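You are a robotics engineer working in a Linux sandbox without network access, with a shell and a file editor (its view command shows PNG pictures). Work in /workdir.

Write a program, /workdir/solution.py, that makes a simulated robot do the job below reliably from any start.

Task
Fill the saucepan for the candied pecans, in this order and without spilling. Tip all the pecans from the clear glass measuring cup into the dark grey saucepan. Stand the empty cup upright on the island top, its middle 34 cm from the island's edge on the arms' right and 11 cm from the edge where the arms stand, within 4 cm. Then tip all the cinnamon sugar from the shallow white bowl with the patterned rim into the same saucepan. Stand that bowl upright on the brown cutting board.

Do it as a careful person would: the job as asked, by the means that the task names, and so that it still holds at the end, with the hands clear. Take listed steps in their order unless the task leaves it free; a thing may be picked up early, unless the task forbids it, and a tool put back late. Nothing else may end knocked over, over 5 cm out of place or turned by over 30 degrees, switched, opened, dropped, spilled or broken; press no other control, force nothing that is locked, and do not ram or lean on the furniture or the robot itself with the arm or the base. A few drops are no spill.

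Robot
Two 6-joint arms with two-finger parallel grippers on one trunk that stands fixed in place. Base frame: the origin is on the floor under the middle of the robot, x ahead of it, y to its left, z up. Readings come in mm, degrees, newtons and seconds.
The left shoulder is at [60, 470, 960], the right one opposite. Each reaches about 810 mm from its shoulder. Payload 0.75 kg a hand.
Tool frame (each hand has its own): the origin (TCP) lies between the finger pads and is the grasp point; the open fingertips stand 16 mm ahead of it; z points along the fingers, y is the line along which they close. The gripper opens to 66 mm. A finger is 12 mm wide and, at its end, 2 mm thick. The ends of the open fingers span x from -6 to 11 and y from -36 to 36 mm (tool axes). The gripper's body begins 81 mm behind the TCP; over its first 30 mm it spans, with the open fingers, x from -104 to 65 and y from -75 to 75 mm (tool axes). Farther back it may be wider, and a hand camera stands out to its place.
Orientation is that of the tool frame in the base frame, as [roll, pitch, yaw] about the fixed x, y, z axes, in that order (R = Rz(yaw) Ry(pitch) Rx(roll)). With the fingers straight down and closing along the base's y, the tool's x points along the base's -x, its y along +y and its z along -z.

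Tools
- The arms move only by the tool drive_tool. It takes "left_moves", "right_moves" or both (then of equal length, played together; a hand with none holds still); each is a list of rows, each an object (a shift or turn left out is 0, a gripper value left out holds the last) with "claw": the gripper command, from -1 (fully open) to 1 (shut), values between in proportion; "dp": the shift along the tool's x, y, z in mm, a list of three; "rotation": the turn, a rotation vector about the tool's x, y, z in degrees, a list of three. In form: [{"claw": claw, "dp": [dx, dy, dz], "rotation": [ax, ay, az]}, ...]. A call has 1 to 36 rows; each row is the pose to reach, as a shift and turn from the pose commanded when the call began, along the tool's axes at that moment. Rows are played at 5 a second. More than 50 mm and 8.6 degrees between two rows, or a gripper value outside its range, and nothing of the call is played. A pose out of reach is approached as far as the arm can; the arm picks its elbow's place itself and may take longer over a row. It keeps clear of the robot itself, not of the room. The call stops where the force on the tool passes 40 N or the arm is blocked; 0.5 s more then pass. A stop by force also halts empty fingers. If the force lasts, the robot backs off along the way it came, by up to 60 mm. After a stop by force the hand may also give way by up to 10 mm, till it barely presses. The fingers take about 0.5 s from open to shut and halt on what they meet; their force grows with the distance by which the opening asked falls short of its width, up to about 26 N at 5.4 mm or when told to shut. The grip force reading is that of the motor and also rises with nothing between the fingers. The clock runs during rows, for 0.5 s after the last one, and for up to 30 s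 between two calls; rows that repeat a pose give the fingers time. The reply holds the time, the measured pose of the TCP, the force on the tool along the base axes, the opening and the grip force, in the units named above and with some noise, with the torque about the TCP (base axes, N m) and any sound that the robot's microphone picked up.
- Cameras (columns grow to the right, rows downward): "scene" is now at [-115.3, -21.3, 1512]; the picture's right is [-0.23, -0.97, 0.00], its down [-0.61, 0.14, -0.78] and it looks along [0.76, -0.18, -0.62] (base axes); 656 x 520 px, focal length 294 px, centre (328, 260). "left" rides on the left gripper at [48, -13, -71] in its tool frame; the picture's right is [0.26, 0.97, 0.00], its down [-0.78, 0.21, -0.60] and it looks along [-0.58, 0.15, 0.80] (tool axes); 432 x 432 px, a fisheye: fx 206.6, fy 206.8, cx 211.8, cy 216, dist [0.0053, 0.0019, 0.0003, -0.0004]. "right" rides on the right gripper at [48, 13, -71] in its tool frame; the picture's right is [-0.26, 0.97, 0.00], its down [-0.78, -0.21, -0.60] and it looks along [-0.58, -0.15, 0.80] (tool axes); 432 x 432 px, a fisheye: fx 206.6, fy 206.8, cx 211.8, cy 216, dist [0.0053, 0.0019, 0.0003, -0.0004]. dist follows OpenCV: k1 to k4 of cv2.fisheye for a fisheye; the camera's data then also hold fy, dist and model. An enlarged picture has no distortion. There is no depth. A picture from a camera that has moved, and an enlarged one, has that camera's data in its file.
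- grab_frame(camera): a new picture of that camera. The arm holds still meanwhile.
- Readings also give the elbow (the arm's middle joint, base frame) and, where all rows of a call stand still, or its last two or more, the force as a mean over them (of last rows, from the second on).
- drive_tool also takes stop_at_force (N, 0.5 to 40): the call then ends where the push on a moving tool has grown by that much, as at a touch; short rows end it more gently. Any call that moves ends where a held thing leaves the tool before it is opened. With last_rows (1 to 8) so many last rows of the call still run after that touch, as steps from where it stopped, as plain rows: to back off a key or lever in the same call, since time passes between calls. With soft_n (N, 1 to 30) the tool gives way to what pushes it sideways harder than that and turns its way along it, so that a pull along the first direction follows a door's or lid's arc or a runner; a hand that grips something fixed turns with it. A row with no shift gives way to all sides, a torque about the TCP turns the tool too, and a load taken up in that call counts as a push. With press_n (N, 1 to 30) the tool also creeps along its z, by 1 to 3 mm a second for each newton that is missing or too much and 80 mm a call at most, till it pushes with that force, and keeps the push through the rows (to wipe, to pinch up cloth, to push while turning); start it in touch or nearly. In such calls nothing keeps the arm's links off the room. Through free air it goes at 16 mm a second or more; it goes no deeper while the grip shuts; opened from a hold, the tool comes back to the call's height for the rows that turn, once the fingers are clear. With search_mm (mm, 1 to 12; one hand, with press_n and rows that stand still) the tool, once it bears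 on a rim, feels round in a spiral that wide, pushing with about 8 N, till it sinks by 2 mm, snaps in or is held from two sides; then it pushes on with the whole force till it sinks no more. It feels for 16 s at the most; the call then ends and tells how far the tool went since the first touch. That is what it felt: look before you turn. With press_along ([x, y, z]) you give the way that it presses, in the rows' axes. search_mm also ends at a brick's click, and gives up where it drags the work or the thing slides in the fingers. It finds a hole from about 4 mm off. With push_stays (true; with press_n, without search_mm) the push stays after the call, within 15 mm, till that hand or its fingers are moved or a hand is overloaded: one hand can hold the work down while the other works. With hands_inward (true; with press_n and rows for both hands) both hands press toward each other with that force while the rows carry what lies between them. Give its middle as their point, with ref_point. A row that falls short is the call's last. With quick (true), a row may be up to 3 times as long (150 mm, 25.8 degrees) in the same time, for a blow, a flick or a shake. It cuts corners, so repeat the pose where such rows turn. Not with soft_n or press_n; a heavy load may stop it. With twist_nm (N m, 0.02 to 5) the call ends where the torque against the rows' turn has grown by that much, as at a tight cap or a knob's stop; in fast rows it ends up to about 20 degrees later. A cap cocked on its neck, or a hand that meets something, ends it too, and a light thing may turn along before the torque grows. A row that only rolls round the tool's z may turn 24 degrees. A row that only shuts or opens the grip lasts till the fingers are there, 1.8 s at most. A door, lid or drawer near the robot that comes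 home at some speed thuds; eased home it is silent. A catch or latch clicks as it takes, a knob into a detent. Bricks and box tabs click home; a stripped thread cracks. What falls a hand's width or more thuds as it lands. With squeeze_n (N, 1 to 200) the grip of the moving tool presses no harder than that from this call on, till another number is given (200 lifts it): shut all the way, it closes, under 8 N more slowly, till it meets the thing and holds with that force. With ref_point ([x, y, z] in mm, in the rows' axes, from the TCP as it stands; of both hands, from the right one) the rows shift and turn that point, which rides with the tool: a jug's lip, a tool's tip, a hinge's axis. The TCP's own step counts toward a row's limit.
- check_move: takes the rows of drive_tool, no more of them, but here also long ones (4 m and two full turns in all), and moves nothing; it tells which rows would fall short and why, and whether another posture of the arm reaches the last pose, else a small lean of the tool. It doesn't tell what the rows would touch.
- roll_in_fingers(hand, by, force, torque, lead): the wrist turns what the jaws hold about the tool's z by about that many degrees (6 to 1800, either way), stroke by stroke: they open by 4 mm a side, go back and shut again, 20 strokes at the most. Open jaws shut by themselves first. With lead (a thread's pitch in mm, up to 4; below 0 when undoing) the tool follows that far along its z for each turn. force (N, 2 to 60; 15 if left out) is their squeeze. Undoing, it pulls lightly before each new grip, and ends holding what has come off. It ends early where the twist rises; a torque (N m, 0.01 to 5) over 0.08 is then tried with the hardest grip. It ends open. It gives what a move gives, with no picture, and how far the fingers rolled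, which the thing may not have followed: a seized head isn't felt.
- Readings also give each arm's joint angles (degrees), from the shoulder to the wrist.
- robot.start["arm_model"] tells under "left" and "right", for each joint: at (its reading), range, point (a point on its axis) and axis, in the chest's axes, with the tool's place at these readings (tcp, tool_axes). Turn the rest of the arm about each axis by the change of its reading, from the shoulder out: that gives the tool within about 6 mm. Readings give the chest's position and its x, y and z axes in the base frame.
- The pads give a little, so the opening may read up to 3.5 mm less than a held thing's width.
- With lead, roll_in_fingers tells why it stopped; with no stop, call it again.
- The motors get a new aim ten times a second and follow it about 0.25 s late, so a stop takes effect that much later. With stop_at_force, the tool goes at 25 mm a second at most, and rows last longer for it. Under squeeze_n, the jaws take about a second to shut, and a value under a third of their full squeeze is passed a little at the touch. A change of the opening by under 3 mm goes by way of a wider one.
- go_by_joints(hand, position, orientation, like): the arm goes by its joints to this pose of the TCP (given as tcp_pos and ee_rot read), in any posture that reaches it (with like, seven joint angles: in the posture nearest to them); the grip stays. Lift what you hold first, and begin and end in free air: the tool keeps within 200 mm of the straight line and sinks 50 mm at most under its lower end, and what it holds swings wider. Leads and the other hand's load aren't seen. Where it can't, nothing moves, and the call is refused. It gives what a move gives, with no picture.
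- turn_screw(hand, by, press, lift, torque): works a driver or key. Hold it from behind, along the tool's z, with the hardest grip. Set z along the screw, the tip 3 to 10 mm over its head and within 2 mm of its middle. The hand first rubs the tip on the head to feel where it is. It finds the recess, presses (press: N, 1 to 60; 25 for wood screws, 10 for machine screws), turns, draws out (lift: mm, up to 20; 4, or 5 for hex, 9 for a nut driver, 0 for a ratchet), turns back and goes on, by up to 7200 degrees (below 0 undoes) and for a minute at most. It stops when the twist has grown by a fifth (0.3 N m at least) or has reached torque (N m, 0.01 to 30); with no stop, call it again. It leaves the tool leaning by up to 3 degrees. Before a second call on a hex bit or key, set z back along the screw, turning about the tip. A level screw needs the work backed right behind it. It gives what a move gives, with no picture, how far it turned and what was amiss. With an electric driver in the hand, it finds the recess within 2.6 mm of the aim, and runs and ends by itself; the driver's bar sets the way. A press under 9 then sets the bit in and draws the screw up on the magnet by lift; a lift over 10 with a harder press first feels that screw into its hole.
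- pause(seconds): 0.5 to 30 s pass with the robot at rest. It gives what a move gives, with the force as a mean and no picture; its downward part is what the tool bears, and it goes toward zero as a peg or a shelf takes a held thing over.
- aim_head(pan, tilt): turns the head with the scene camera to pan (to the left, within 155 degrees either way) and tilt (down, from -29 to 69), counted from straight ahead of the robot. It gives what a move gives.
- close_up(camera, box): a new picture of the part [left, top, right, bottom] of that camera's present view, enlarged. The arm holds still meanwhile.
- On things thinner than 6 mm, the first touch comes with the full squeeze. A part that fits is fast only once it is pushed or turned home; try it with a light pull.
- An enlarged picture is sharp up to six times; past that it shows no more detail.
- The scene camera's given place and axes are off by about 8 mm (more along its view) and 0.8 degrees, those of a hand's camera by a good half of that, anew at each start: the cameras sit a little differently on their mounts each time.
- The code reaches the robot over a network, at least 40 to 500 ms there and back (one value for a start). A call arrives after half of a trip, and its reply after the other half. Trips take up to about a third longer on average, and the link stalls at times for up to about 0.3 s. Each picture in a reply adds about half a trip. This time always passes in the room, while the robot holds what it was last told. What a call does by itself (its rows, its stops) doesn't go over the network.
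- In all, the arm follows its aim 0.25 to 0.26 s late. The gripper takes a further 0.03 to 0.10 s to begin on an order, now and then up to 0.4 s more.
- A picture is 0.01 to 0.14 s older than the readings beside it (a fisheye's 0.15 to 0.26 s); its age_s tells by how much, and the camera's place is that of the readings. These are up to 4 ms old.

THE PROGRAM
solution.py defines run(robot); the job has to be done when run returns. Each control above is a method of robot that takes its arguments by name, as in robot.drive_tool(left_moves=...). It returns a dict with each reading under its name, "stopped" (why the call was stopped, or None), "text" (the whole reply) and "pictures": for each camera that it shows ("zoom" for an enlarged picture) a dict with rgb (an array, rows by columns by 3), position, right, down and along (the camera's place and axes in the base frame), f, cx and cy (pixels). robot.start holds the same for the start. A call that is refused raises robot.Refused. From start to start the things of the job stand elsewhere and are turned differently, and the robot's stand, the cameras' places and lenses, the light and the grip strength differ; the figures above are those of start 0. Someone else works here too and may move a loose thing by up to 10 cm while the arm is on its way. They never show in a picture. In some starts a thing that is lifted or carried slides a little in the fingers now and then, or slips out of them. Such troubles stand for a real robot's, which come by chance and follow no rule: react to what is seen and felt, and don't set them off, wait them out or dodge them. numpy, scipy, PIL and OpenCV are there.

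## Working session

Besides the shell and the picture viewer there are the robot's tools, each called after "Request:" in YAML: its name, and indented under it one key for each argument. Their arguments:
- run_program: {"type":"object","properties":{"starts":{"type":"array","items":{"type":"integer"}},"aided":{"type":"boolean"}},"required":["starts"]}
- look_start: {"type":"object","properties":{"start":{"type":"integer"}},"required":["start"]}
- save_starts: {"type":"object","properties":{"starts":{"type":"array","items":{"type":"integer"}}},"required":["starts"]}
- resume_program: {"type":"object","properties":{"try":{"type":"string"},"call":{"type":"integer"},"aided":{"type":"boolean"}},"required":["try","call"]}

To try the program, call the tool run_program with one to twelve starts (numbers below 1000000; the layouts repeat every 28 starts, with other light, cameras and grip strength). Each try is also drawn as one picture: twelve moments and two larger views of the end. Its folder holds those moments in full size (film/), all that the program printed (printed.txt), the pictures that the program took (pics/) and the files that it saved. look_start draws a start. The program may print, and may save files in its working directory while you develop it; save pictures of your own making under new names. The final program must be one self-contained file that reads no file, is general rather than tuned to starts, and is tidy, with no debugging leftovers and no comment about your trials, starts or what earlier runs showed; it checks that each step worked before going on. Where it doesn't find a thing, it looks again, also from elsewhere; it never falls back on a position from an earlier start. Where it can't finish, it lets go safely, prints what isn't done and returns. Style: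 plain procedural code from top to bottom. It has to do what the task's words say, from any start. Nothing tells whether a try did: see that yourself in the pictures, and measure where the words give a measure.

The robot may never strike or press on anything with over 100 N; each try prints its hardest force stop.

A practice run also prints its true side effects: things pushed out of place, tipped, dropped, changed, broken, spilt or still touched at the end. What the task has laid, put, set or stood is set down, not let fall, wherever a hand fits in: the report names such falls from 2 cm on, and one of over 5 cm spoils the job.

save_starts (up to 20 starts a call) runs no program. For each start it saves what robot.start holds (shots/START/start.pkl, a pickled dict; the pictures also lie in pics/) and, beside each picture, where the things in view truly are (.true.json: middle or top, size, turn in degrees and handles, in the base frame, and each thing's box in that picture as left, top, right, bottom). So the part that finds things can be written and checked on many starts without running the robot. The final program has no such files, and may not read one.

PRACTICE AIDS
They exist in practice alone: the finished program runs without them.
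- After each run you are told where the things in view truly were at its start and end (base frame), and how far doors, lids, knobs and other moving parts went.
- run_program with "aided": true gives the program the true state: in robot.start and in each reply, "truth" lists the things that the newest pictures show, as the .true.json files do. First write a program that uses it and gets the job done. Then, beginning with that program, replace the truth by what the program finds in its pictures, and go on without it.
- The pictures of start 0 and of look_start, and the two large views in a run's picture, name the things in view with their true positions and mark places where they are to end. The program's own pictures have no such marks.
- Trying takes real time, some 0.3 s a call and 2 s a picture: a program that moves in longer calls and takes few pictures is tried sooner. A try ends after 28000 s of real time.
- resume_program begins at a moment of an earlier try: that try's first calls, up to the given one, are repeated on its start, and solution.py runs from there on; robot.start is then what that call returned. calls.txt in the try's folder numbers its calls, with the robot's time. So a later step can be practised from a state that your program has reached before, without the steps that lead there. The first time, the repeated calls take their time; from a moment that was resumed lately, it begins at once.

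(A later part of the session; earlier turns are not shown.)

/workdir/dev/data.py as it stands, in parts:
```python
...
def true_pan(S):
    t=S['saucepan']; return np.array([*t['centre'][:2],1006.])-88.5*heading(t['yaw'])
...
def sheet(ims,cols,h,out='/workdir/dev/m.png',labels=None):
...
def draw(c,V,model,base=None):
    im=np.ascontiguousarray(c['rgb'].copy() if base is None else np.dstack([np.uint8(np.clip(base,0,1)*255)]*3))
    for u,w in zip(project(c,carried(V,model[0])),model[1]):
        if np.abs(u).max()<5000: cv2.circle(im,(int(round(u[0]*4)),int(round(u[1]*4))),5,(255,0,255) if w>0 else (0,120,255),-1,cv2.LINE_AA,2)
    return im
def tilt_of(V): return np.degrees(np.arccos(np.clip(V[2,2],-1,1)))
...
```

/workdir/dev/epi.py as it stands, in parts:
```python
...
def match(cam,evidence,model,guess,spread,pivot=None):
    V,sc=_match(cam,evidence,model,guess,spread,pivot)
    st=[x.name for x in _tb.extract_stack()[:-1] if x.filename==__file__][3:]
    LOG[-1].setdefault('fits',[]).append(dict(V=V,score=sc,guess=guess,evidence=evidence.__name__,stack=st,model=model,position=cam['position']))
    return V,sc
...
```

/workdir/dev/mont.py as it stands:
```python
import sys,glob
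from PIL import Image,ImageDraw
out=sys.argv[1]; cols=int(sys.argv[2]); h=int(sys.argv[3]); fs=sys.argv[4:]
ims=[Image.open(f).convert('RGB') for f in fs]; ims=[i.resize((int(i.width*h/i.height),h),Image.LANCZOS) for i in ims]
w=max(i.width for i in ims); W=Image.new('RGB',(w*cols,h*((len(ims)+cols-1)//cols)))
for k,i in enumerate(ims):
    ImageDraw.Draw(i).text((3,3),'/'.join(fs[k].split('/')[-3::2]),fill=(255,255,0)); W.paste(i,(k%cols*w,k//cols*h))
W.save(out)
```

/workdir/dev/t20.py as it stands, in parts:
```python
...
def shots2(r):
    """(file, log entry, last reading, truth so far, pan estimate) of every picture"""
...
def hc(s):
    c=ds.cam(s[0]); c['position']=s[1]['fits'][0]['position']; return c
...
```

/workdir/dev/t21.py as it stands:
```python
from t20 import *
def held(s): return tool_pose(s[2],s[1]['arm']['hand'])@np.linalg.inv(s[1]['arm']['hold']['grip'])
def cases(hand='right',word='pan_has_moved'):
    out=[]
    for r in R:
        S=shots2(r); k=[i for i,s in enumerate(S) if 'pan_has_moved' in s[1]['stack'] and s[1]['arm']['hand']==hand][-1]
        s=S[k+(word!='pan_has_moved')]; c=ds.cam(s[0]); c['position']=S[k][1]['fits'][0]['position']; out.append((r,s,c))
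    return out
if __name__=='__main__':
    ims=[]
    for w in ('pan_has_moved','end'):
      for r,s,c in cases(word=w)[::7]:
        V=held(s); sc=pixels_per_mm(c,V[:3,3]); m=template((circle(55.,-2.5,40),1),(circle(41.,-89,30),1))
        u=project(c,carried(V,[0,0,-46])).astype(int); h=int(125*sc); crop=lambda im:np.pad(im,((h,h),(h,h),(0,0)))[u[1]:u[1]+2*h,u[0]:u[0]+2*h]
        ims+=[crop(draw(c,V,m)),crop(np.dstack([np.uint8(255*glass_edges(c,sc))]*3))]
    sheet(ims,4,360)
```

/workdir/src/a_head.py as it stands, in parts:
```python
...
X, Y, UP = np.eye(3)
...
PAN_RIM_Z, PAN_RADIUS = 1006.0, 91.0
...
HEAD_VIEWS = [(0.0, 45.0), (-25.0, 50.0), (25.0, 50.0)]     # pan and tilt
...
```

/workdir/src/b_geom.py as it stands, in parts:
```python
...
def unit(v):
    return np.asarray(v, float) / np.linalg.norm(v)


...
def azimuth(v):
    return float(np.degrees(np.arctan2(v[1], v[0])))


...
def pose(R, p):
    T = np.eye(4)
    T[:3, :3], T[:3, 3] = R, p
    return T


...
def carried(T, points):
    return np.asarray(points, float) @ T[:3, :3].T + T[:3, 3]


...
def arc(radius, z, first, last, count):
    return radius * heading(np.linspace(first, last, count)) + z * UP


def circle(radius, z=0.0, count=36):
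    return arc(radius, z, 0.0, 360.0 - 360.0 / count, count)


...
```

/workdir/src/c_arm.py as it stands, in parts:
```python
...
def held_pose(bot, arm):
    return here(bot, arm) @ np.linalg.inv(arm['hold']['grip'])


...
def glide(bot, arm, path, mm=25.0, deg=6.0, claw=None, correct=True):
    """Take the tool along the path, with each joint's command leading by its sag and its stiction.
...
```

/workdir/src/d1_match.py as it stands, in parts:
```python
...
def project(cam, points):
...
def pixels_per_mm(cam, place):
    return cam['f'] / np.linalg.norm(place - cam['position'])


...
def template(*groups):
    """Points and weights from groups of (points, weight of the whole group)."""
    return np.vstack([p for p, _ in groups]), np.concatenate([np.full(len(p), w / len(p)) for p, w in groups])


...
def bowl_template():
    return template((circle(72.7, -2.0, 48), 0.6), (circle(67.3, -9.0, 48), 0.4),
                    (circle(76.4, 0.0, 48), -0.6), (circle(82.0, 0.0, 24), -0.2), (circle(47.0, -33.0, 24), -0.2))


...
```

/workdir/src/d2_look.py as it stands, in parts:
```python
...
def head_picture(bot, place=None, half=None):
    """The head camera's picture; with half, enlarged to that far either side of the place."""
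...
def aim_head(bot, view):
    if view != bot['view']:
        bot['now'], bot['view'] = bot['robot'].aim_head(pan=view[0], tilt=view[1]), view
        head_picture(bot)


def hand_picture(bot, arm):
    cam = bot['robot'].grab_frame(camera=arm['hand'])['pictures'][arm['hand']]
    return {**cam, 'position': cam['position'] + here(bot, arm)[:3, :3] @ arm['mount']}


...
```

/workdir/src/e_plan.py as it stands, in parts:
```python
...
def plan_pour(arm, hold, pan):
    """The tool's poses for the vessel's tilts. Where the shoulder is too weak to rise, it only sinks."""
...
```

View /workdir/dev/m.png

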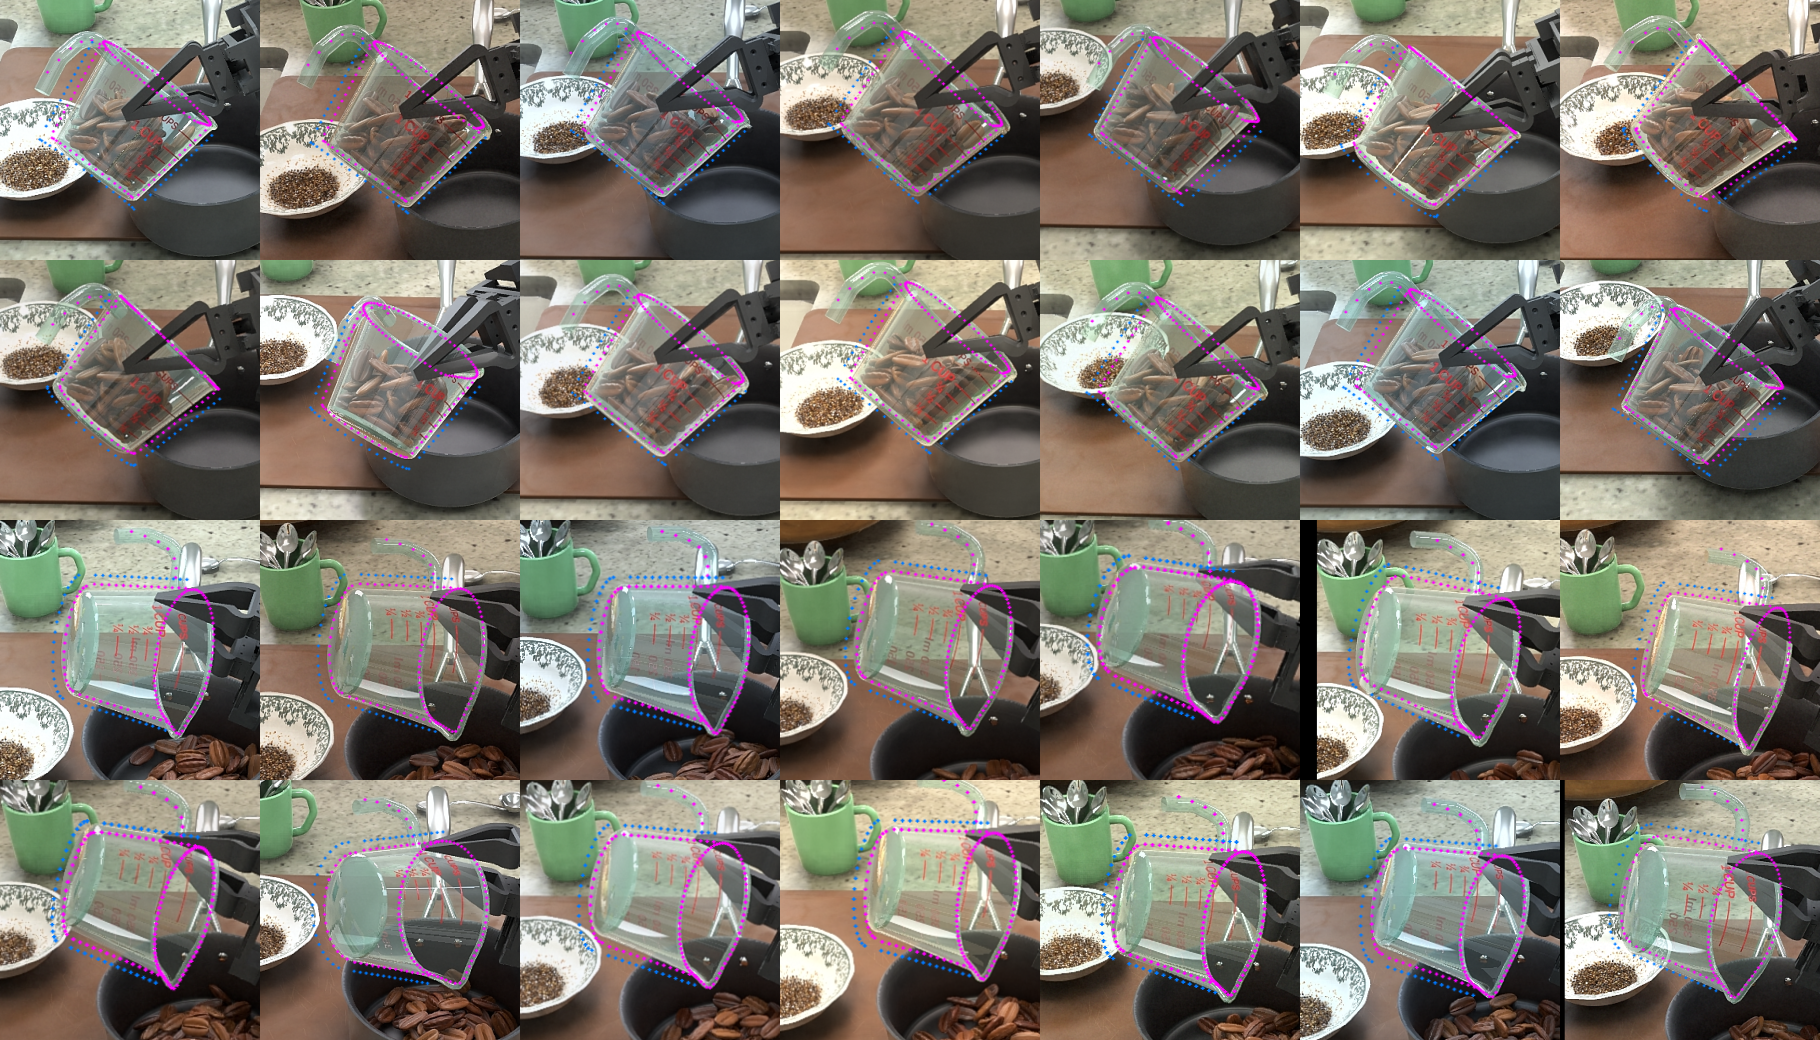

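```bash
cd /workdir/dev; cat > t25.py <<'E'
from t21 import *
ims=[]
for w in ('pan_has_moved','end'):
    E=[]
    for k,(r,s,c) in enumerate(cases('left',w)):
        V=held(s); mid=V[:3,3]; ray=unit(mid-c['position']); rr=unit(np.cross(ray,UP)); m=bowl_template()
        F,sc=match(c,china_pattern,m,V,[40,40,0,8,8,8],pose(np.c_[rr,np.cross(ray,rr),ray],mid))
        t=s[3]['patterned bowl']; true=np.array(t['centre'])-true_pan(s[3]); pan=s[4]
        E.append(np.r_[carried(V,[0,0,-24.5])-pan-true,carried(F,[0,0,-24.5])-pan-true,tilt_of(V)-t['tilt'],t['tilt'],t['foot_top_z'][0]-1006,sc])
        scl=pixels_per_mm(c,V[:3,3]); u=project(c,carried(V,[0,0,-46])).astype(int); h=int(150*scl)
        if k%4==0: ims.append(np.pad(draw(c,F,m),((h,h),(h,h),(0,0)))[u[1]:u[1]+2*h,u[0]:u[0]+2*h])
    E=np.array(E); print(w); print(' mean',E.mean(0).round(1)); print(' std ',E.std(0).round(1)); print(' min ',E.min(0).round(1)); print(' max ',E.max(0).round(1))
sheet(ims,7,240)
E
python3 t25.py
```

```text
pan_has_moved
 mean [ 4.3 -2.4 -4.3  7.5  0.5  1.6 -0.5 36.7 -5.2  0.2]
 std  [ 5.3 11.1  8.   8.   2.7  6.5  2.   1.9  7.7  0. ]
 min  [ -9.8 -16.1 -22.   -2.2  -8.7 -14.6  -5.   33.  -21.    0.1]
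 max  [12.  24.3  6.7 25.4  7.6 21.5  3.6 41.   8.   0.3]
end
 mean [  7.8  -4.3   0.5  16.3   9.7  15.5   0.2 114.4   9.2   0.1]
 std  [11.4 19.1  7.  16.6 27.4 15.5  3.1  3.1 10.3  0.1]
 min  [ -3.9 -27.9 -13.1  -8.9 -47.4 -18.2  -6.1 110.  -11.    0. ]
 max  [ 35.8  40.6  11.9  52.4  69.1  38.4   5.1 121.   30.    0.3]
```

View /workdir/dev/m.png

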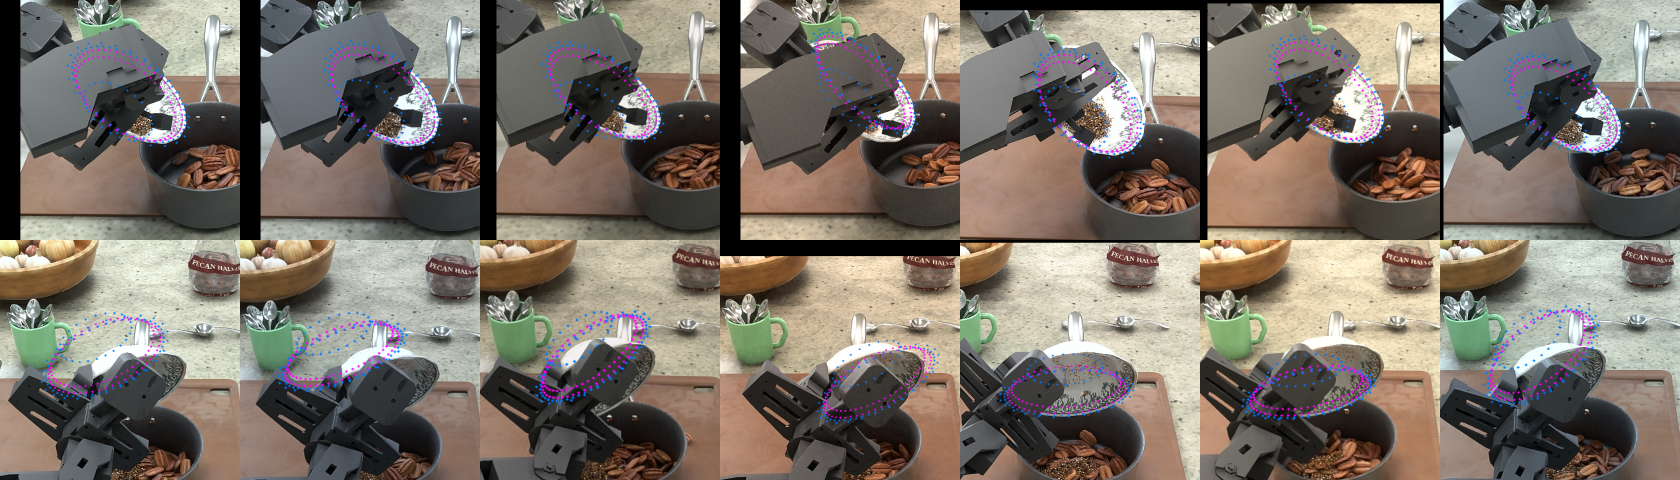

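```bash
cd /workdir/dev; cat > t26.py <<'E'
from t21 import *
ims=[]; A=cases('left'); B=cases('left','end')
rows=[]
for k,((r,s,c),(_,e,_c)) in enumerate(zip(A,B)):
    V=held(s); mid=V[:3,3]; ray=unit(mid-c['position']); rr=unit(np.cross(ray,UP)); m=bowl_template()
    F,sc=match(c,china_pattern,m,V,[40,40,0,5,5,5],pose(np.c_[rr,np.cross(ray,rr),ray],mid))
    err=lambda s,V:np.array(s[3]['patterned bowl']['centre'])-true_pan(s[3])-(carried(V,[0,0,-24.5])-s[4])
    Ve=held(e); d=F[:3,3]-V[:3,3]
    rows.append((int(r.split('start')[1])%28,r,err(s,V).round(),d.round(),round(sc,2),err(e,Ve).round(),(err(e,Ve)-d).round(),round(azimuth(Ve[:3,2]))))
    if k%5==0:
        q=[x for x in shots2(r) if 'tip_out' in x[1]['stack'] and 'measure_grip' in x[1]['stack'] and x[1]['arm']['hand']=='left'][-1]
        ims.append(draw(hc(q),pose(np.eye(3),q[4]),(circle(91.,count=48),np.ones(48))))
for x in sorted(rows,key=lambda x:x[0]): print(*x)
print(np.std([x[5] for x in rows],0),np.mean([x[6] for x in rows],0),np.std([x[6] for x in rows],0))
sheet(ims,6,300)
E
python3 t26.py
```

```text
0 020_start0 [-1.  6.  6.] [1. 7. 4.] 0.19 [-8.  6. -2.] [-9. -1. -5.] -151
1 021_start1 [-9. -5.  6.] [ 1. -3.  1.] 0.28 [-19.  -5.  -3.] [-20.  -2.  -4.] -152
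2 021_start2 [ -6. -10.   7.] [ 3. -9.  1.] 0.22 [-16.  -9.   1.] [-19.   1.  -0.] -154
2 021_start30 [-6. -4.  8.] [ 5. -3.  6.] 0.21 [-17.  -4.  -2.] [-22.  -1.  -8.] -153
3 021_start3 [-7.  6. -1.] [-0.  5.  2.] 0.23 [-6. 14. -7.] [-6.  9. -9.] -150
3 021_start31 [-1. 16.  0.] [ 1. 14.  6.] 0.18 [ 2. 22. -5.] [  0.   8. -11.] -150
3 025_start31 [-1. 15.  0.] [ 2. 12.  6.] 0.18 [ 3. 22. -4.] [  1.   9. -11.] -150
4 021_start4 [-3. 13.  2.] [ 1. 12.  2.] 0.27 [-1. 21. -2.] [-2.  9. -4.] -178
4 030_start60 [-2.  7.  2.] [ 0. 11.  1.] 0.17 [ 1. 13. -1.] [ 1.  2. -1.] -176
5 021_start5 [-9.  9.  3.] [-0.  9.  2.] 0.24 [-11.  11.  -5.] [-11.   2.  -7.] -151
6 021_start6 [-10.  -7.  14.] [11. -9. 12.] 0.13 [-25. -17.   8.] [-36.  -8.  -4.] -154
7 030_start63 [-4.  7.  5.] [1. 8. 4.] 0.19 [-7.  8.  2.] [-8. -0. -2.] -151
8 030_start64 [ 6. 11. 12.] [16. 20. 27.] 0.08 [-0.  5. 12.] [-16. -14. -15.] -150
9 021_start9 [ 2. -6. 12.] [ 25. -10.  32.] 0.13 [ -9. -14.   9.] [-34.  -5. -23.] -153
10 021_start10 [-6.  3. -6.] [-3.  5. -3.] 0.23 [  0.  22. -12.] [ 4. 17. -9.] -147
10 030_start66 [-6. 16. -2.] [-5. 17. -1.] 0.14 [-2. 24. -9.] [ 3.  7. -8.] -144
11 030_start67 [ 4. 10.  4.] [5. 9. 9.] 0.18 [3. 9. 2.] [-1.  0. -7.] -161
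12 030_start68 [-12.  12.   5.] [-1. 14.  3.] 0.27 [-17.  12.  -2.] [-17.  -2.  -5.] -150
13 030_start69 [10.  2.  6.] [ 7. -1.  9.] 0.19 [ 3. -7.  7.] [-4. -6. -3.] -164
14 030_start70 [-10.  12.  -4.] [-6. 12. -4.] 0.25 [-2. 22. -3.] [ 4. 10.  1.] -165
15 030_start71 [-11.  12.  -6.] [-5. 14. -3.] 0.2 [ 1. 28. -9.] [ 6. 14. -6.] -151
17 020_start17 [ -5. -21.  21.] [ 18. -20.  15.] 0.16 [-32. -39.  13.] [-50. -19.  -2.] -140
17 021_start45 [ -6. -23.  22.] [  6. -14.   2.] 0.18 [-36. -39.  10.] [-42. -25.   7.] -152
17 030_start73 [ -1. -24.  20.] [ 23. -29.  18.] 0.18 [-28. -41.  13.] [-51. -11.  -5.] -137
18 030_start74 [-4.  4.  3.] [0. 5. 2.] 0.19 [-5.  7. -3.] [-6.  3. -4.] -151
20 021_start20 [-7.  4. -4.] [-3.  4. -4.] 0.3 [ 3. 16. -4.] [ 6. 12.  0.] -171
20 025_start48 [-12.   3.  -5.] [-5.  3. -7.] 0.23 [  2.  20. -10.] [ 7. 18. -3.] -173
20 030_start76 [-5.  2. -7.] [-4.  2. -5.] 0.24 [ 4. 12. -6.] [ 7. 10. -1.] -169
[11.43 19.18  7.06] [-11.25   1.32  -5.32] [17.05 10.21  5.49]
```

View /workdir/dev/m.png

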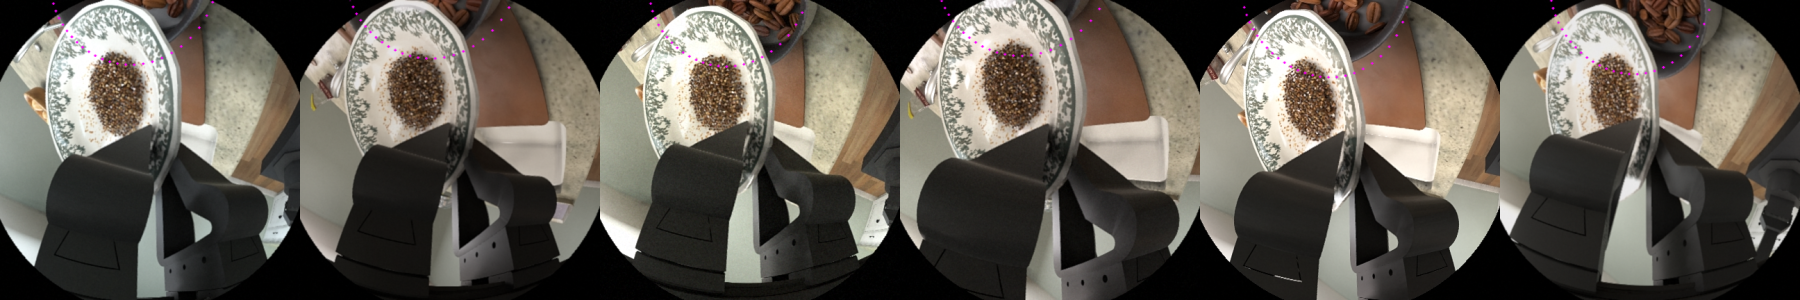

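```bash
cd /workdir/dev; cat res.py body.py; python3 lg.py 030_start73 | grep -n "tip_out" | sed -n '18,40p' | cut -c1-170
```

```text
"""res.py RUN CALL body.py: solution.py that resumes after CALL with bot/arm rebuilt (logs like dev)"""
import sys,pickle,glob,base64,numpy as np
L=pickle.load(open(f'/workdir/runs/{sys.argv[1]}/log.pkl','rb')); n=int(sys.argv[2])
nxt=[d for d in L if d['n']>n and d['call']=='drive_tool'][0]; cur=[d for d in L if d['n']<=n and d['call']=='drive_tool'][-1]
st=pickle.load(open('/workdir/shots/0/start.pkl','rb'))
pan=[f['V'][:3,3] for d in L if d['n']<=n for f in d.get('fits',[]) if f['evidence']=='dark_grey' and 'find' in f['stack']]
S=dict(arm=dict(nxt['arm'],goal=cur['arm']['goal']),pan=pan[-1] if pan else None,start={k:v for k,v in L[0].items() if k not in('truth','fits')}|{'arm_model':st['arm_model']})
src=''.join(open(f).read() for f in sorted(glob.glob('/workdir/src/*.py')))
src+=f'''
import pickle,base64
STATE=pickle.loads(base64.b64decode({base64.b64encode(pickle.dumps(S))!r}))
def mount_error(s,h): return np.zeros(3)
def run(robot):
    bot={{'robot':robot,'now':robot.start,'view':None,'offset':np.zeros(3),'pan':STATE['pan']}}
    arm=describe_arm(STATE['start'],STATE['arm']['hand']); arm.update(STATE['arm']); pan=STATE['pan']; hold=arm['hold']
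    if hold: hold['vessel']=CUP if hold['vessel']==CUP['name'] else BOWL
'''+''.join('    '+l for l in open(sys.argv[3]))+open('/workdir/dev/epi.py').read().replace("if 'saucepan' in SEEN: _inspect(robot)","")
open('/workdir/solution.py','w').write(src)
aim_head(bot,HEAD_VIEWS[0])
plan=plan_pour(arm,hold,pan)
way=[T for A,B in zip(plan[1:],plan[2:]) for T in steps(arm,A,B,20,3.0)]
for T in way[2:]:
    glide(bot,arm,[T],mm=30,deg=3.2,correct=False)
    robot.close_up(camera='scene',box=[258,180,398,292])
    V=held_pose(bot,arm); rim=carried(V,circle(55.5,count=90)); t=[t for t in bot['now']['truth'] if 'cup' in t['name']]
    print((rim[rim[:,2].argmin()]-pan).round(),round(np.degrees(np.arccos(V[2,2]))),t and (t[0]['tilt'],t[0]['centre']))
78:77 t126 empty_into_pan>tip_out p[ 350  150 1076] sag[ 0.3  1.2 -0.6 -1.8] F[ -8  18 -11] w5.3 V[ 406  142 1083] y-142 t17 z[1029 1138]   
79:78    pic left empty_into_pan>tip_out>measure_grip  [0.54 [ 408  160 1086] yaw33 tilt18] d22 y-2 h5 t2 s1
80:79 t130 empty_into_pan>tip_out p[ 374  174 1087] sag[ 1.1  1.2 -0.4 -0.2] F[-10  18 -12] w5.3 V[ 431  153 1091] y-160 t36 z[1012 1170]   
81:80    pic left empty_into_pan>tip_out>measure_grip  [0.67 [ 433  166 1091] yaw18 tilt36] d23 y-2 h5 t2 s1
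82:81    pic zoom empty_into_pan>tip_out>pan_has_moved  [0.51 [ 452  102 1006] yaw0 tilt0] [0.51 [ 452  102 1006] yaw0 tilt0]
83:82 t136 empty_into_pan>tip_out p[ 402  178 1102] sag[ 0.3  1.2 -0.5  0.1] F[-8 12 -7] w5.3 V[ 454  141 1101] y176 t57 z[1010 1191]   
84:83 t144 empty_into_pan>tip_out p[ 432  148 1134] sag[ 0.3  1.2 -0.5  0.1] F[ 10 -20   2] w5.3 V[ 461   89 1122] y137 t95 z[1042 1203]   
85:84 t148 empty_into_pan>tip_out p[ 410  121 1139] sag[ 0.3  1.2 -0.5  0.1] F[ 2 -2  4] w5.3 V[ 432   57 1124] y127 t120 z[1037 1212]   
86:85 t152 empty_into_pan>tip_out p[ 410  120 1137] sag[ 0.3  1.2 -0.5  0.1] F[-2  8 -7] w5.3 V[ 432   57 1123] y127 t120 z[1035 1211]   
87:86 t154 empty_into_pan>tip_out p[ 410  120 1138] sag[ 0.3  1.2 -0.5  0.1] F[-1  2 -4] w5.3 V[ 432   57 1123] y127 t120 z[1035 1211]   
88:87    pic zoom empty_into_pan>tip_out 
89:88 t155 empty_into_pan>tip_out p[ 410  120 1138] sag[ 0.3  1.2 -0.5  0.1] F[-1  3 -4] w5.3 V[ 432   57 1123] y127 t120 z[1035 1211]   
90:89 t156 empty_into_pan>tip_out p[ 405  133 1166] sag[ 0.3  1.2 -0.5  0.1] F[  9 -16  -2] w5.3 V[ 427   70 1153] y127 t120 z[1065 1240]   
91:90 t164 empty_into_pan>tip_out p[ 350  151 1076] sag[ 0.3  1.2 -0.5  0.1] F[-9 17 -9] w5.3 V[ 406  143 1085] y-142 t17 z[1030 1140]   
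92:91 t165 empty_into_pan>tip_out p[ 350  151 1076] sag[ 0.3  1.2 -0.5  0.1] F[  6 -12   4] w5.3 V[ 406  142 1084] y-142 t17 z[1029 1139]   
93:92 t169 empty_into_pan>tip_out p[ 481  329 1055] sag[ 0.3  1.2 -0.5  0.1] F[18 -5  2] w5.3 V[ 534  300 1056] y-172 t1 z[1029 1083]   
```

```bash
cd /workdir/dev; cat > body.py <<'E'
aim_head(bot,HEAD_VIEWS[0])
plan=plan_pour(arm,hold,pan)
for T in plan[:5]:
    glide(bot,arm,[T],mm=12,deg=3)
    head_picture(bot,pan+[0,40,60],190.); hand_picture(bot,arm)
    V=held_pose(bot,arm); t=[t for t in bot['now']['truth'] if 'patterned' in t['name']]
    print(carried(V,[0,0,-24.5]).round(),round(np.degrees(np.arccos(V[2,2]))),t and (t[0]['tilt'],t[0]['centre']),pan)
E
python3 res.py 030_start73 77 body.py
```

```text
(no output)
```

Request:
resume_program:
  try: "030_start73"
  call: 77
  aided: true

```text
start 73: the program ran to its end; ended at 143 s after 17 calls; force stops 0; side effects: spice bowl tipped; spilled 3 ml or g; spice bowl is still touched; something was spilt; picture: runs/033_start73/film.png
truly, at the start (base frame, mm): glass measuring cup middle [484.0, -129.0, 961.0], turned -75.0 degrees; saucepan middle [548.0, 97.0, 988.0], turned 0.0 degrees; island top middle [940.0, 477.0, 898.0], turned 90.0 degrees; patterned bowl middle [536.0, 299.0, 946.0], turned -169.0 degrees
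truly, at the end (base frame, mm): glass measuring cup middle [402.0, -132.0, 961.0], turned -87.0 degrees; saucepan middle [548.0, 97.0, 988.0], turned 0.0 degrees; island top middle [940.0, 477.0, 898.0], turned 90.0 degrees; patterned bowl middle [465.0, 98.0, 1128.0], turned 141.0 degrees; cutting board top [572.0, 156.0, 921.0], turned 90.0 degrees; cutting board middle [572.0, 156.0, 918.0], turned 89.0 degrees
truly, parts that move: island top drawer slides from 0 (shut) to 390 (open) mm: 0 at the start, 0 to 0 on the way, 0 at the end
[ 404.  169. 1062.] 18 (17, [407.0, 144.0, 1083.0]) [ 454.53420917   98.92127228 1006.        ]
[ 427.  180. 1072.] 36 (36, [430.0, 154.0, 1094.0]) [ 454.53420917   98.92127228 1006.        ]
[ 453.  169. 1079.] 54 (56, [454.0, 140.0, 1101.0]) [ 454.53420917   98.92127228 1006.        ]
[ 471.  156. 1090.] 71 (75, [466.0, 123.0, 1111.0]) [ 454.53420917   98.92127228 1006.        ]
[ 476.  133. 1107.] 85 (90, [465.0, 98.0, 1128.0]) [ 454.53420917   98.92127228 1006.        ]
```

```bash
cd /workdir/runs/033_start73; python3 ../../dev/mont.py ../../dev/m.png 5 300 $(ls pics/*zoom.png | tail -5) $(ls pics/*left.png | tail -5)
```

```text
(no output)
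```

View /workdir/dev/m.png

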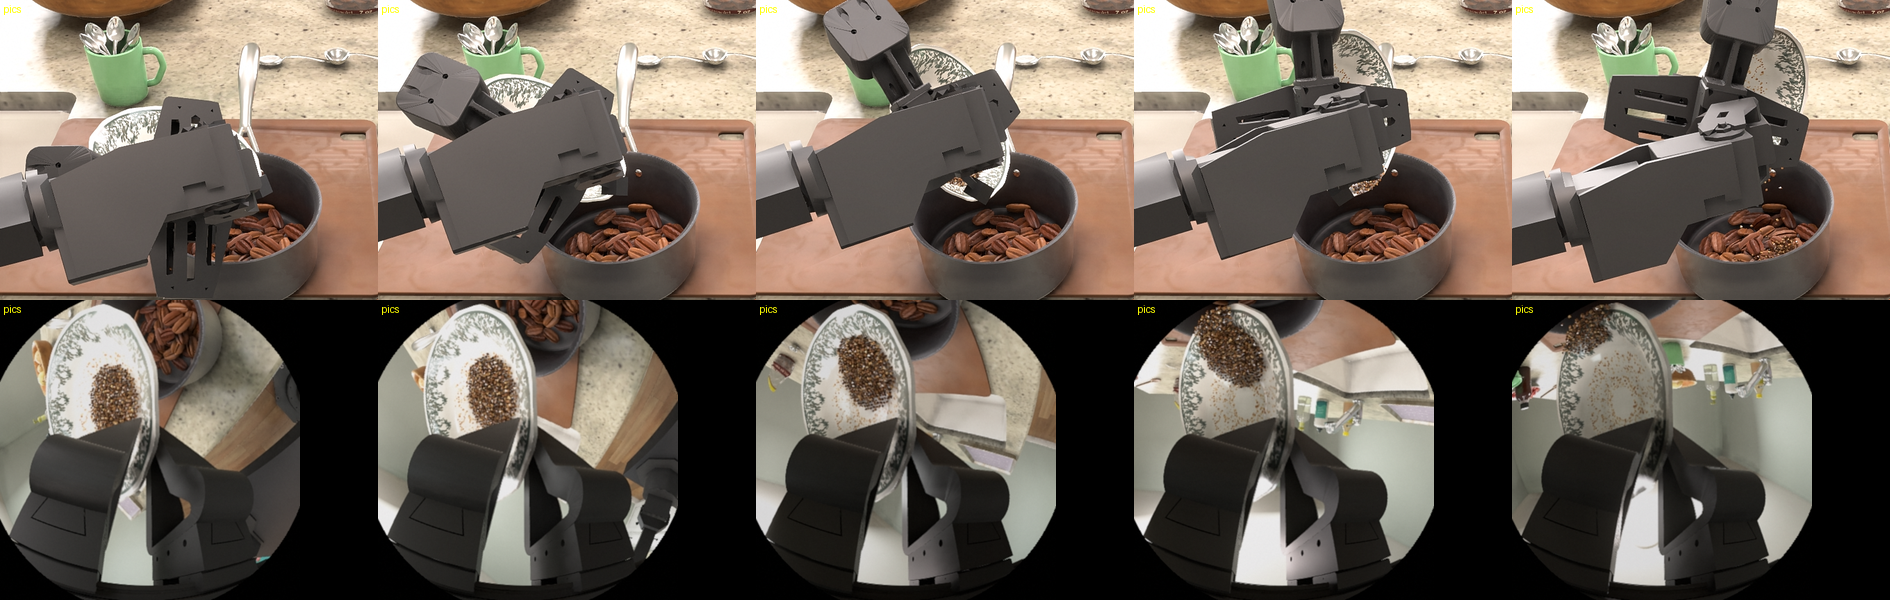

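```bash
cd /workdir/dev; cat > t27.py <<'E'
from t21 import *
ims=[]; rows=[]
def top_pan(cam,P):
    eye=cam['position']-P; b=azimuth(eye)
    return template(*[(np.vstack([arc(PAN_RADIUS+d,0.,b-180,b+180,64)]),w) for d,w in ((-5,.8),(5,-.8),(-16,.2),(16,-.2))])
for k,r in enumerate(R):
    S=[s for s in shots2(r) if s[1].get('arm',{}).get('hand')=='left']
    err=lambda s,V:np.array(s[3]['patterned bowl']['centre'])-(carried(V,[0,0,-24.5]))
    pick=[s for s in S if 'pick_up' in s[1]['stack'] and 'measure_grip' in s[1]['stack']][-1]
    head=[f for s in S if 'hover_over' in s[1]['stack'] and 'find' in s[1]['stack'] for f in s[1]['fits'][:1]][-1]['V'][:3,3]
    t=[s for s in S if 'tip_out' in s[1]['stack']]; a,b=[s for s in t if 'measure_grip' in s[1]['stack']][-2:]; e=t[-1]
    dp=true_pan(e[3])-e[4]
    Vp=pick[1]['fits'][-1]['V']; Va=a[1]['fits'][-1]['V']; Vb=b[1]['fits'][-1]['V']
    c=hc(a); P=pose(np.eye(3),a[4]); m=top_pan(c,a[4]); F,sc=match(c,dark_grey,m,P,[45,45,35,0,0,0])
    rows.append(np.r_[int(r.split('start')[1])%28,np.r_[head[:2],970]-Vp[:3,3],a[4]-F[:3,3],err(a,Va)-dp,err(b,Vb)-dp,err(e,held(e))-dp,100*sc])
    ims.append(draw(c,F,m))
rows=np.array(rows); print('layout | pickup head-read | pan by hand | err18 | err36 | errEnd'); print(rows[np.argsort(rows[:,0])].round().astype(int))
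for n,d in (('none',0),('pickup',rows[:,1:4]),('hand',rows[:,4:7])): print(n,[((rows[:,i:i+3]-d).mean(0).round(),(rows[:,i:i+3]-d).std(0).round()) for i in (10,13)])
sheet([i[:260] for i in ims[::2]],5,220)
E
python3 t27.py
```

```text
layout | pickup head-read | pan by hand | err18 | err36 | errEnd
[[  0   6   9   4   7 -28   2   0   7   6  -1   6   5  -8   6  -2  10]
 [  1  -5  -1  11 -12  -8  20  -7  -5   5  -9  -5   6 -19  -5  -3  14]
 [  2   2   4   8   9 -10   0  -4  -3   9  -6  -4   8 -17  -4  -2  11]
 [  2  -2  -2   6   0 -29  35  -6 -10   7  -6 -10   7 -16  -9   1  11]
 [  3  -7  11   3   2 -19  -8  -6   8  -1  -7   7  -1  -6  14  -7  11]
 [  3  -2  19   3   5 -21  -7   0  17   1  -1  16   0   2  22  -5  10]
 [  3   1  18   2   4 -32  -5   0  15   1  -1  14   0   3  22  -4   9]
 [  4   1  11   3  27  18  26  -2  14   3  -3  14   2  -1  21  -2   8]
 [  4   2   5   3   0   7   3  -1   8   3  -2   7   2   1  13  -1  13]
 [  5  -6  13   6  -5 -43  28  -8   9   2  -9   9   3 -11  11  -5   8]
 [  6  -7  -8   2  15 -10  12  -8  -5  13 -10  -7  14 -25 -17   8  13]
 [  7  -3   2   0   5  17  31   0   7   4  -4   7   4  -7   8   2  12]
 [  8   1   1  -2   6  14  13  10  12   9   6  11  12   0   5  12  22]
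 [  9  -5  -8  -4  14 -14  28   5  -5  13   2  -6  12  -9 -14   9  10]
 [ 10  -2  20   1  45  44   5  -5  17  -2  -7  16  -2  -2  24  -9   9]
 [ 10   2  11  -1  -5 -33  35  -4   6  -3  -6   3  -6   0  22 -12   8]
 [ 11   1   8  -2  15  14  32   5  12   4   4  10   4   3   9   2  12]
 [ 12  -2  20   9  45  27   6 -10  13   3 -12  12   5 -17  12  -2  10]
 [ 13   6 -12  -7  21  12  35  12   3   7  10   2   6   3  -7   7  10]
 [ 14  -7   9  -4  -6 -13  34  -7  13  -2 -10  12  -5  -2  22  -3   7]
 [ 15   4  17   0  -6 -20 -10 -10  12  -5 -11  13  -6   1  28  -9  10]
 [ 17  -8 -12  13  17  -8  35  -3 -23  21  -1 -24  20 -28 -41  13  14]
 [ 17  -6 -13  11  25 -22  26  -4 -20  20  -5 -21  20 -32 -39  13  14]
 [ 17  -7 -11  11  14 -29  34  -3 -22  22  -6 -23  22 -36 -39  10  14]
 [ 18  -5   8   4  11   3   0  -4   4   3  -4   4   3  -5   7  -3  13]
 [ 20  -5   6   1 -15 -30  18  -8   3  -4  -8   5  -4   3  16  -4   8]
 [ 20  -1   5   1 -11 -41  -5 -10   1  -4 -12   3  -6   2  20 -10   7]
 [ 20   2   4   2  10  11  35  -5   2  -6  -5   2  -7   4  12  -6   7]]
none [(array([-4.,  2.,  4.]), array([ 5., 11.,  8.])), (array([-8.,  4., -0.]), array([11., 19.,  7.]))]
pickup [(array([-2., -2.,  1.]), array([5., 6., 7.])), (array([-6., -0., -3.]), array([10., 12.,  8.]))]
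hand [(array([-13.,  11., -12.]), array([15., 21., 15.])), (array([-16.,  13., -17.]), array([21., 27., 14.]))]
```

View /workdir/dev/m.png

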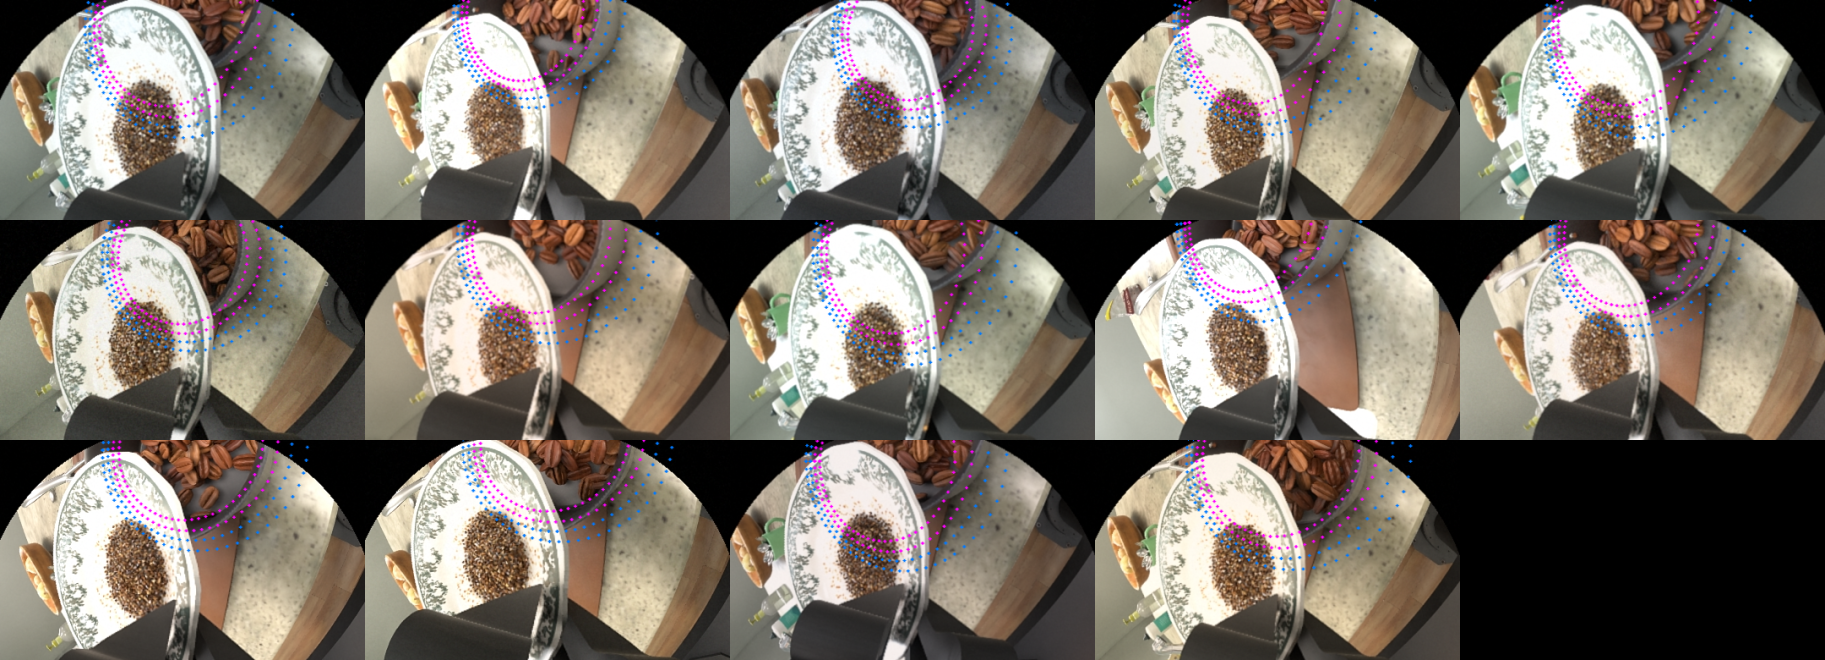

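```bash
cd /workdir/dev; cat > t28.py <<'E'
from t21 import *
ims=[]; rows=[]
for k,r in enumerate(R):
    S=[s for s in shots2(r) if s[1].get('arm',{}).get('hand')=='left']
    err=lambda s,V:np.array(s[3]['patterned bowl']['centre'])-(carried(V,[0,0,-24.5]))
    t=[s for s in S if 'tip_out' in s[1]['stack']]; a,b=[s for s in t if 'measure_grip' in s[1]['stack']][-2:]; e=t[-1]
    s=[s for s in t if 'find' in s[1]['stack']][-1]; c=hc(s); V=held(s)
    dp=true_pan(e[3])-e[4]; mid=V[:3,3]; ray=unit(mid-c['position']); rr=unit(np.cross(ray,UP)); m=bowl_template()
    F,sc=match(c,china_pattern,m,V,[40,40,0,7,7,10],pose(np.c_[rr,np.cross(ray,rr),ray],mid))
    rows.append(np.r_[int(r.split('start')[1])%28,F[:3,3]-mid,err(s,V)-dp,err(b,b[1]['fits'][-1]['V'])-dp,err(e,held(e))-dp,100*sc])
    ims.append(draw(c,F,m)[:330,:400])
rows=np.array(rows); print(rows[np.argsort(rows[:,0])].round().astype(int))
for n,d in (('none',0),('lift',rows[:,1:4])): print(n,[((rows[:,i:i+3]-d).mean(0).round(),(rows[:,i:i+3]-d).std(0).round()) for i in (4,7,10)])
sheet(ims[::3],5,260)
E
python3 t28.py
```

```text
[[  0   0   7   4  -2   9   5  -1   6   5  -8   6  -2  24]
 [  1   3   4   7  -6   1  12  -9  -5   6 -19  -5  -3  33]
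 [  2   6   3  11  -5   4  10  -6  -4   8 -17  -4  -2  26]
 [  2   4  -3   5  -5  -2   9  -6 -10   7 -16  -9   1  25]
 [  3   0  11   7  -6   7   4  -7   7  -1  -6  14  -7  23]
 [  3   1  16  11   1  17   3  -1  16   0   2  22  -5  24]
 [  3   1  14  11   1  15   4  -1  14   0   3  22  -4  23]
 [  4   4  15  12   0  13   3  -3  14   2  -1  21  -2  21]
 [  4   4   8  10   1   7   3  -2   7   2   1  13  -1  23]
 [  5  -1  14   7  -6  11   7  -9   9   3 -11  11  -5  28]
 [  6  -1  -7  -6 -13  -7   0 -10  -7  14 -25 -17   8  28]
 [  7   1   4   4  -3   4  -2  -4   7   4  -7   8   2  19]
 [  8   0   3   1   1   6  -3   6  11  12   0   5  12  23]
 [  9   4  -4   3  -3  -7   0   2  -6  12  -9 -14   9  23]
 [ 10  -5  16   3  -5  16   0  -7  16  -2  -2  24  -9  20]
 [ 10  -2   5   1  -5   4   0  -6   3  -6   0  22 -12  25]
 [ 11   0   6   3   3   8  -3   4  10   4   3   9   2  26]
 [ 12  -1  17   7  -7  15   9 -12  12   5 -17  12  -2  29]
 [ 13   4  -6   3   5  -2  -7  10   2   6   3  -7   7  26]
 [ 14  -6   7  -4 -11   6  -3 -10  12  -5  -2  22  -3  27]
 [ 15  -5  13   0  -7  11   0 -11  13  -6   1  28  -9  26]
 [ 17   9  -6   8  -6  -8  13  -1 -24  20 -28 -41  13  18]
 [ 17   6  -1   8  -8  -3  12  -5 -21  20 -32 -39  13  18]
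 [ 17   9  -3  12  -7  -4  12  -6 -23  22 -36 -39  10  17]
 [ 18   2   8   7  -3   7   6  -4   4   3  -5   7  -3  29]
 [ 20  -1   5   0  -6   3   2  -8   5  -4   3  16  -4  37]
 [ 20  -2   2  -3 -10   2   2 -12   3  -6   2  20 -10  34]
 [ 20  -2   1  -3  -2   1  -1  -5   2  -7   4  12  -6  37]]
none [(array([-4.,  5.,  3.]), array([4., 7., 5.])), (array([-4.,  2.,  4.]), array([ 5., 11.,  8.])), (array([-8.,  4., -0.]), array([11., 19.,  7.]))]
lift [(array([-5., -0., -1.]), array([5., 2., 4.])), (array([-5., -3., -0.]), array([5., 7., 8.])), (array([-9., -1., -5.]), array([14., 14.,  8.]))]
```

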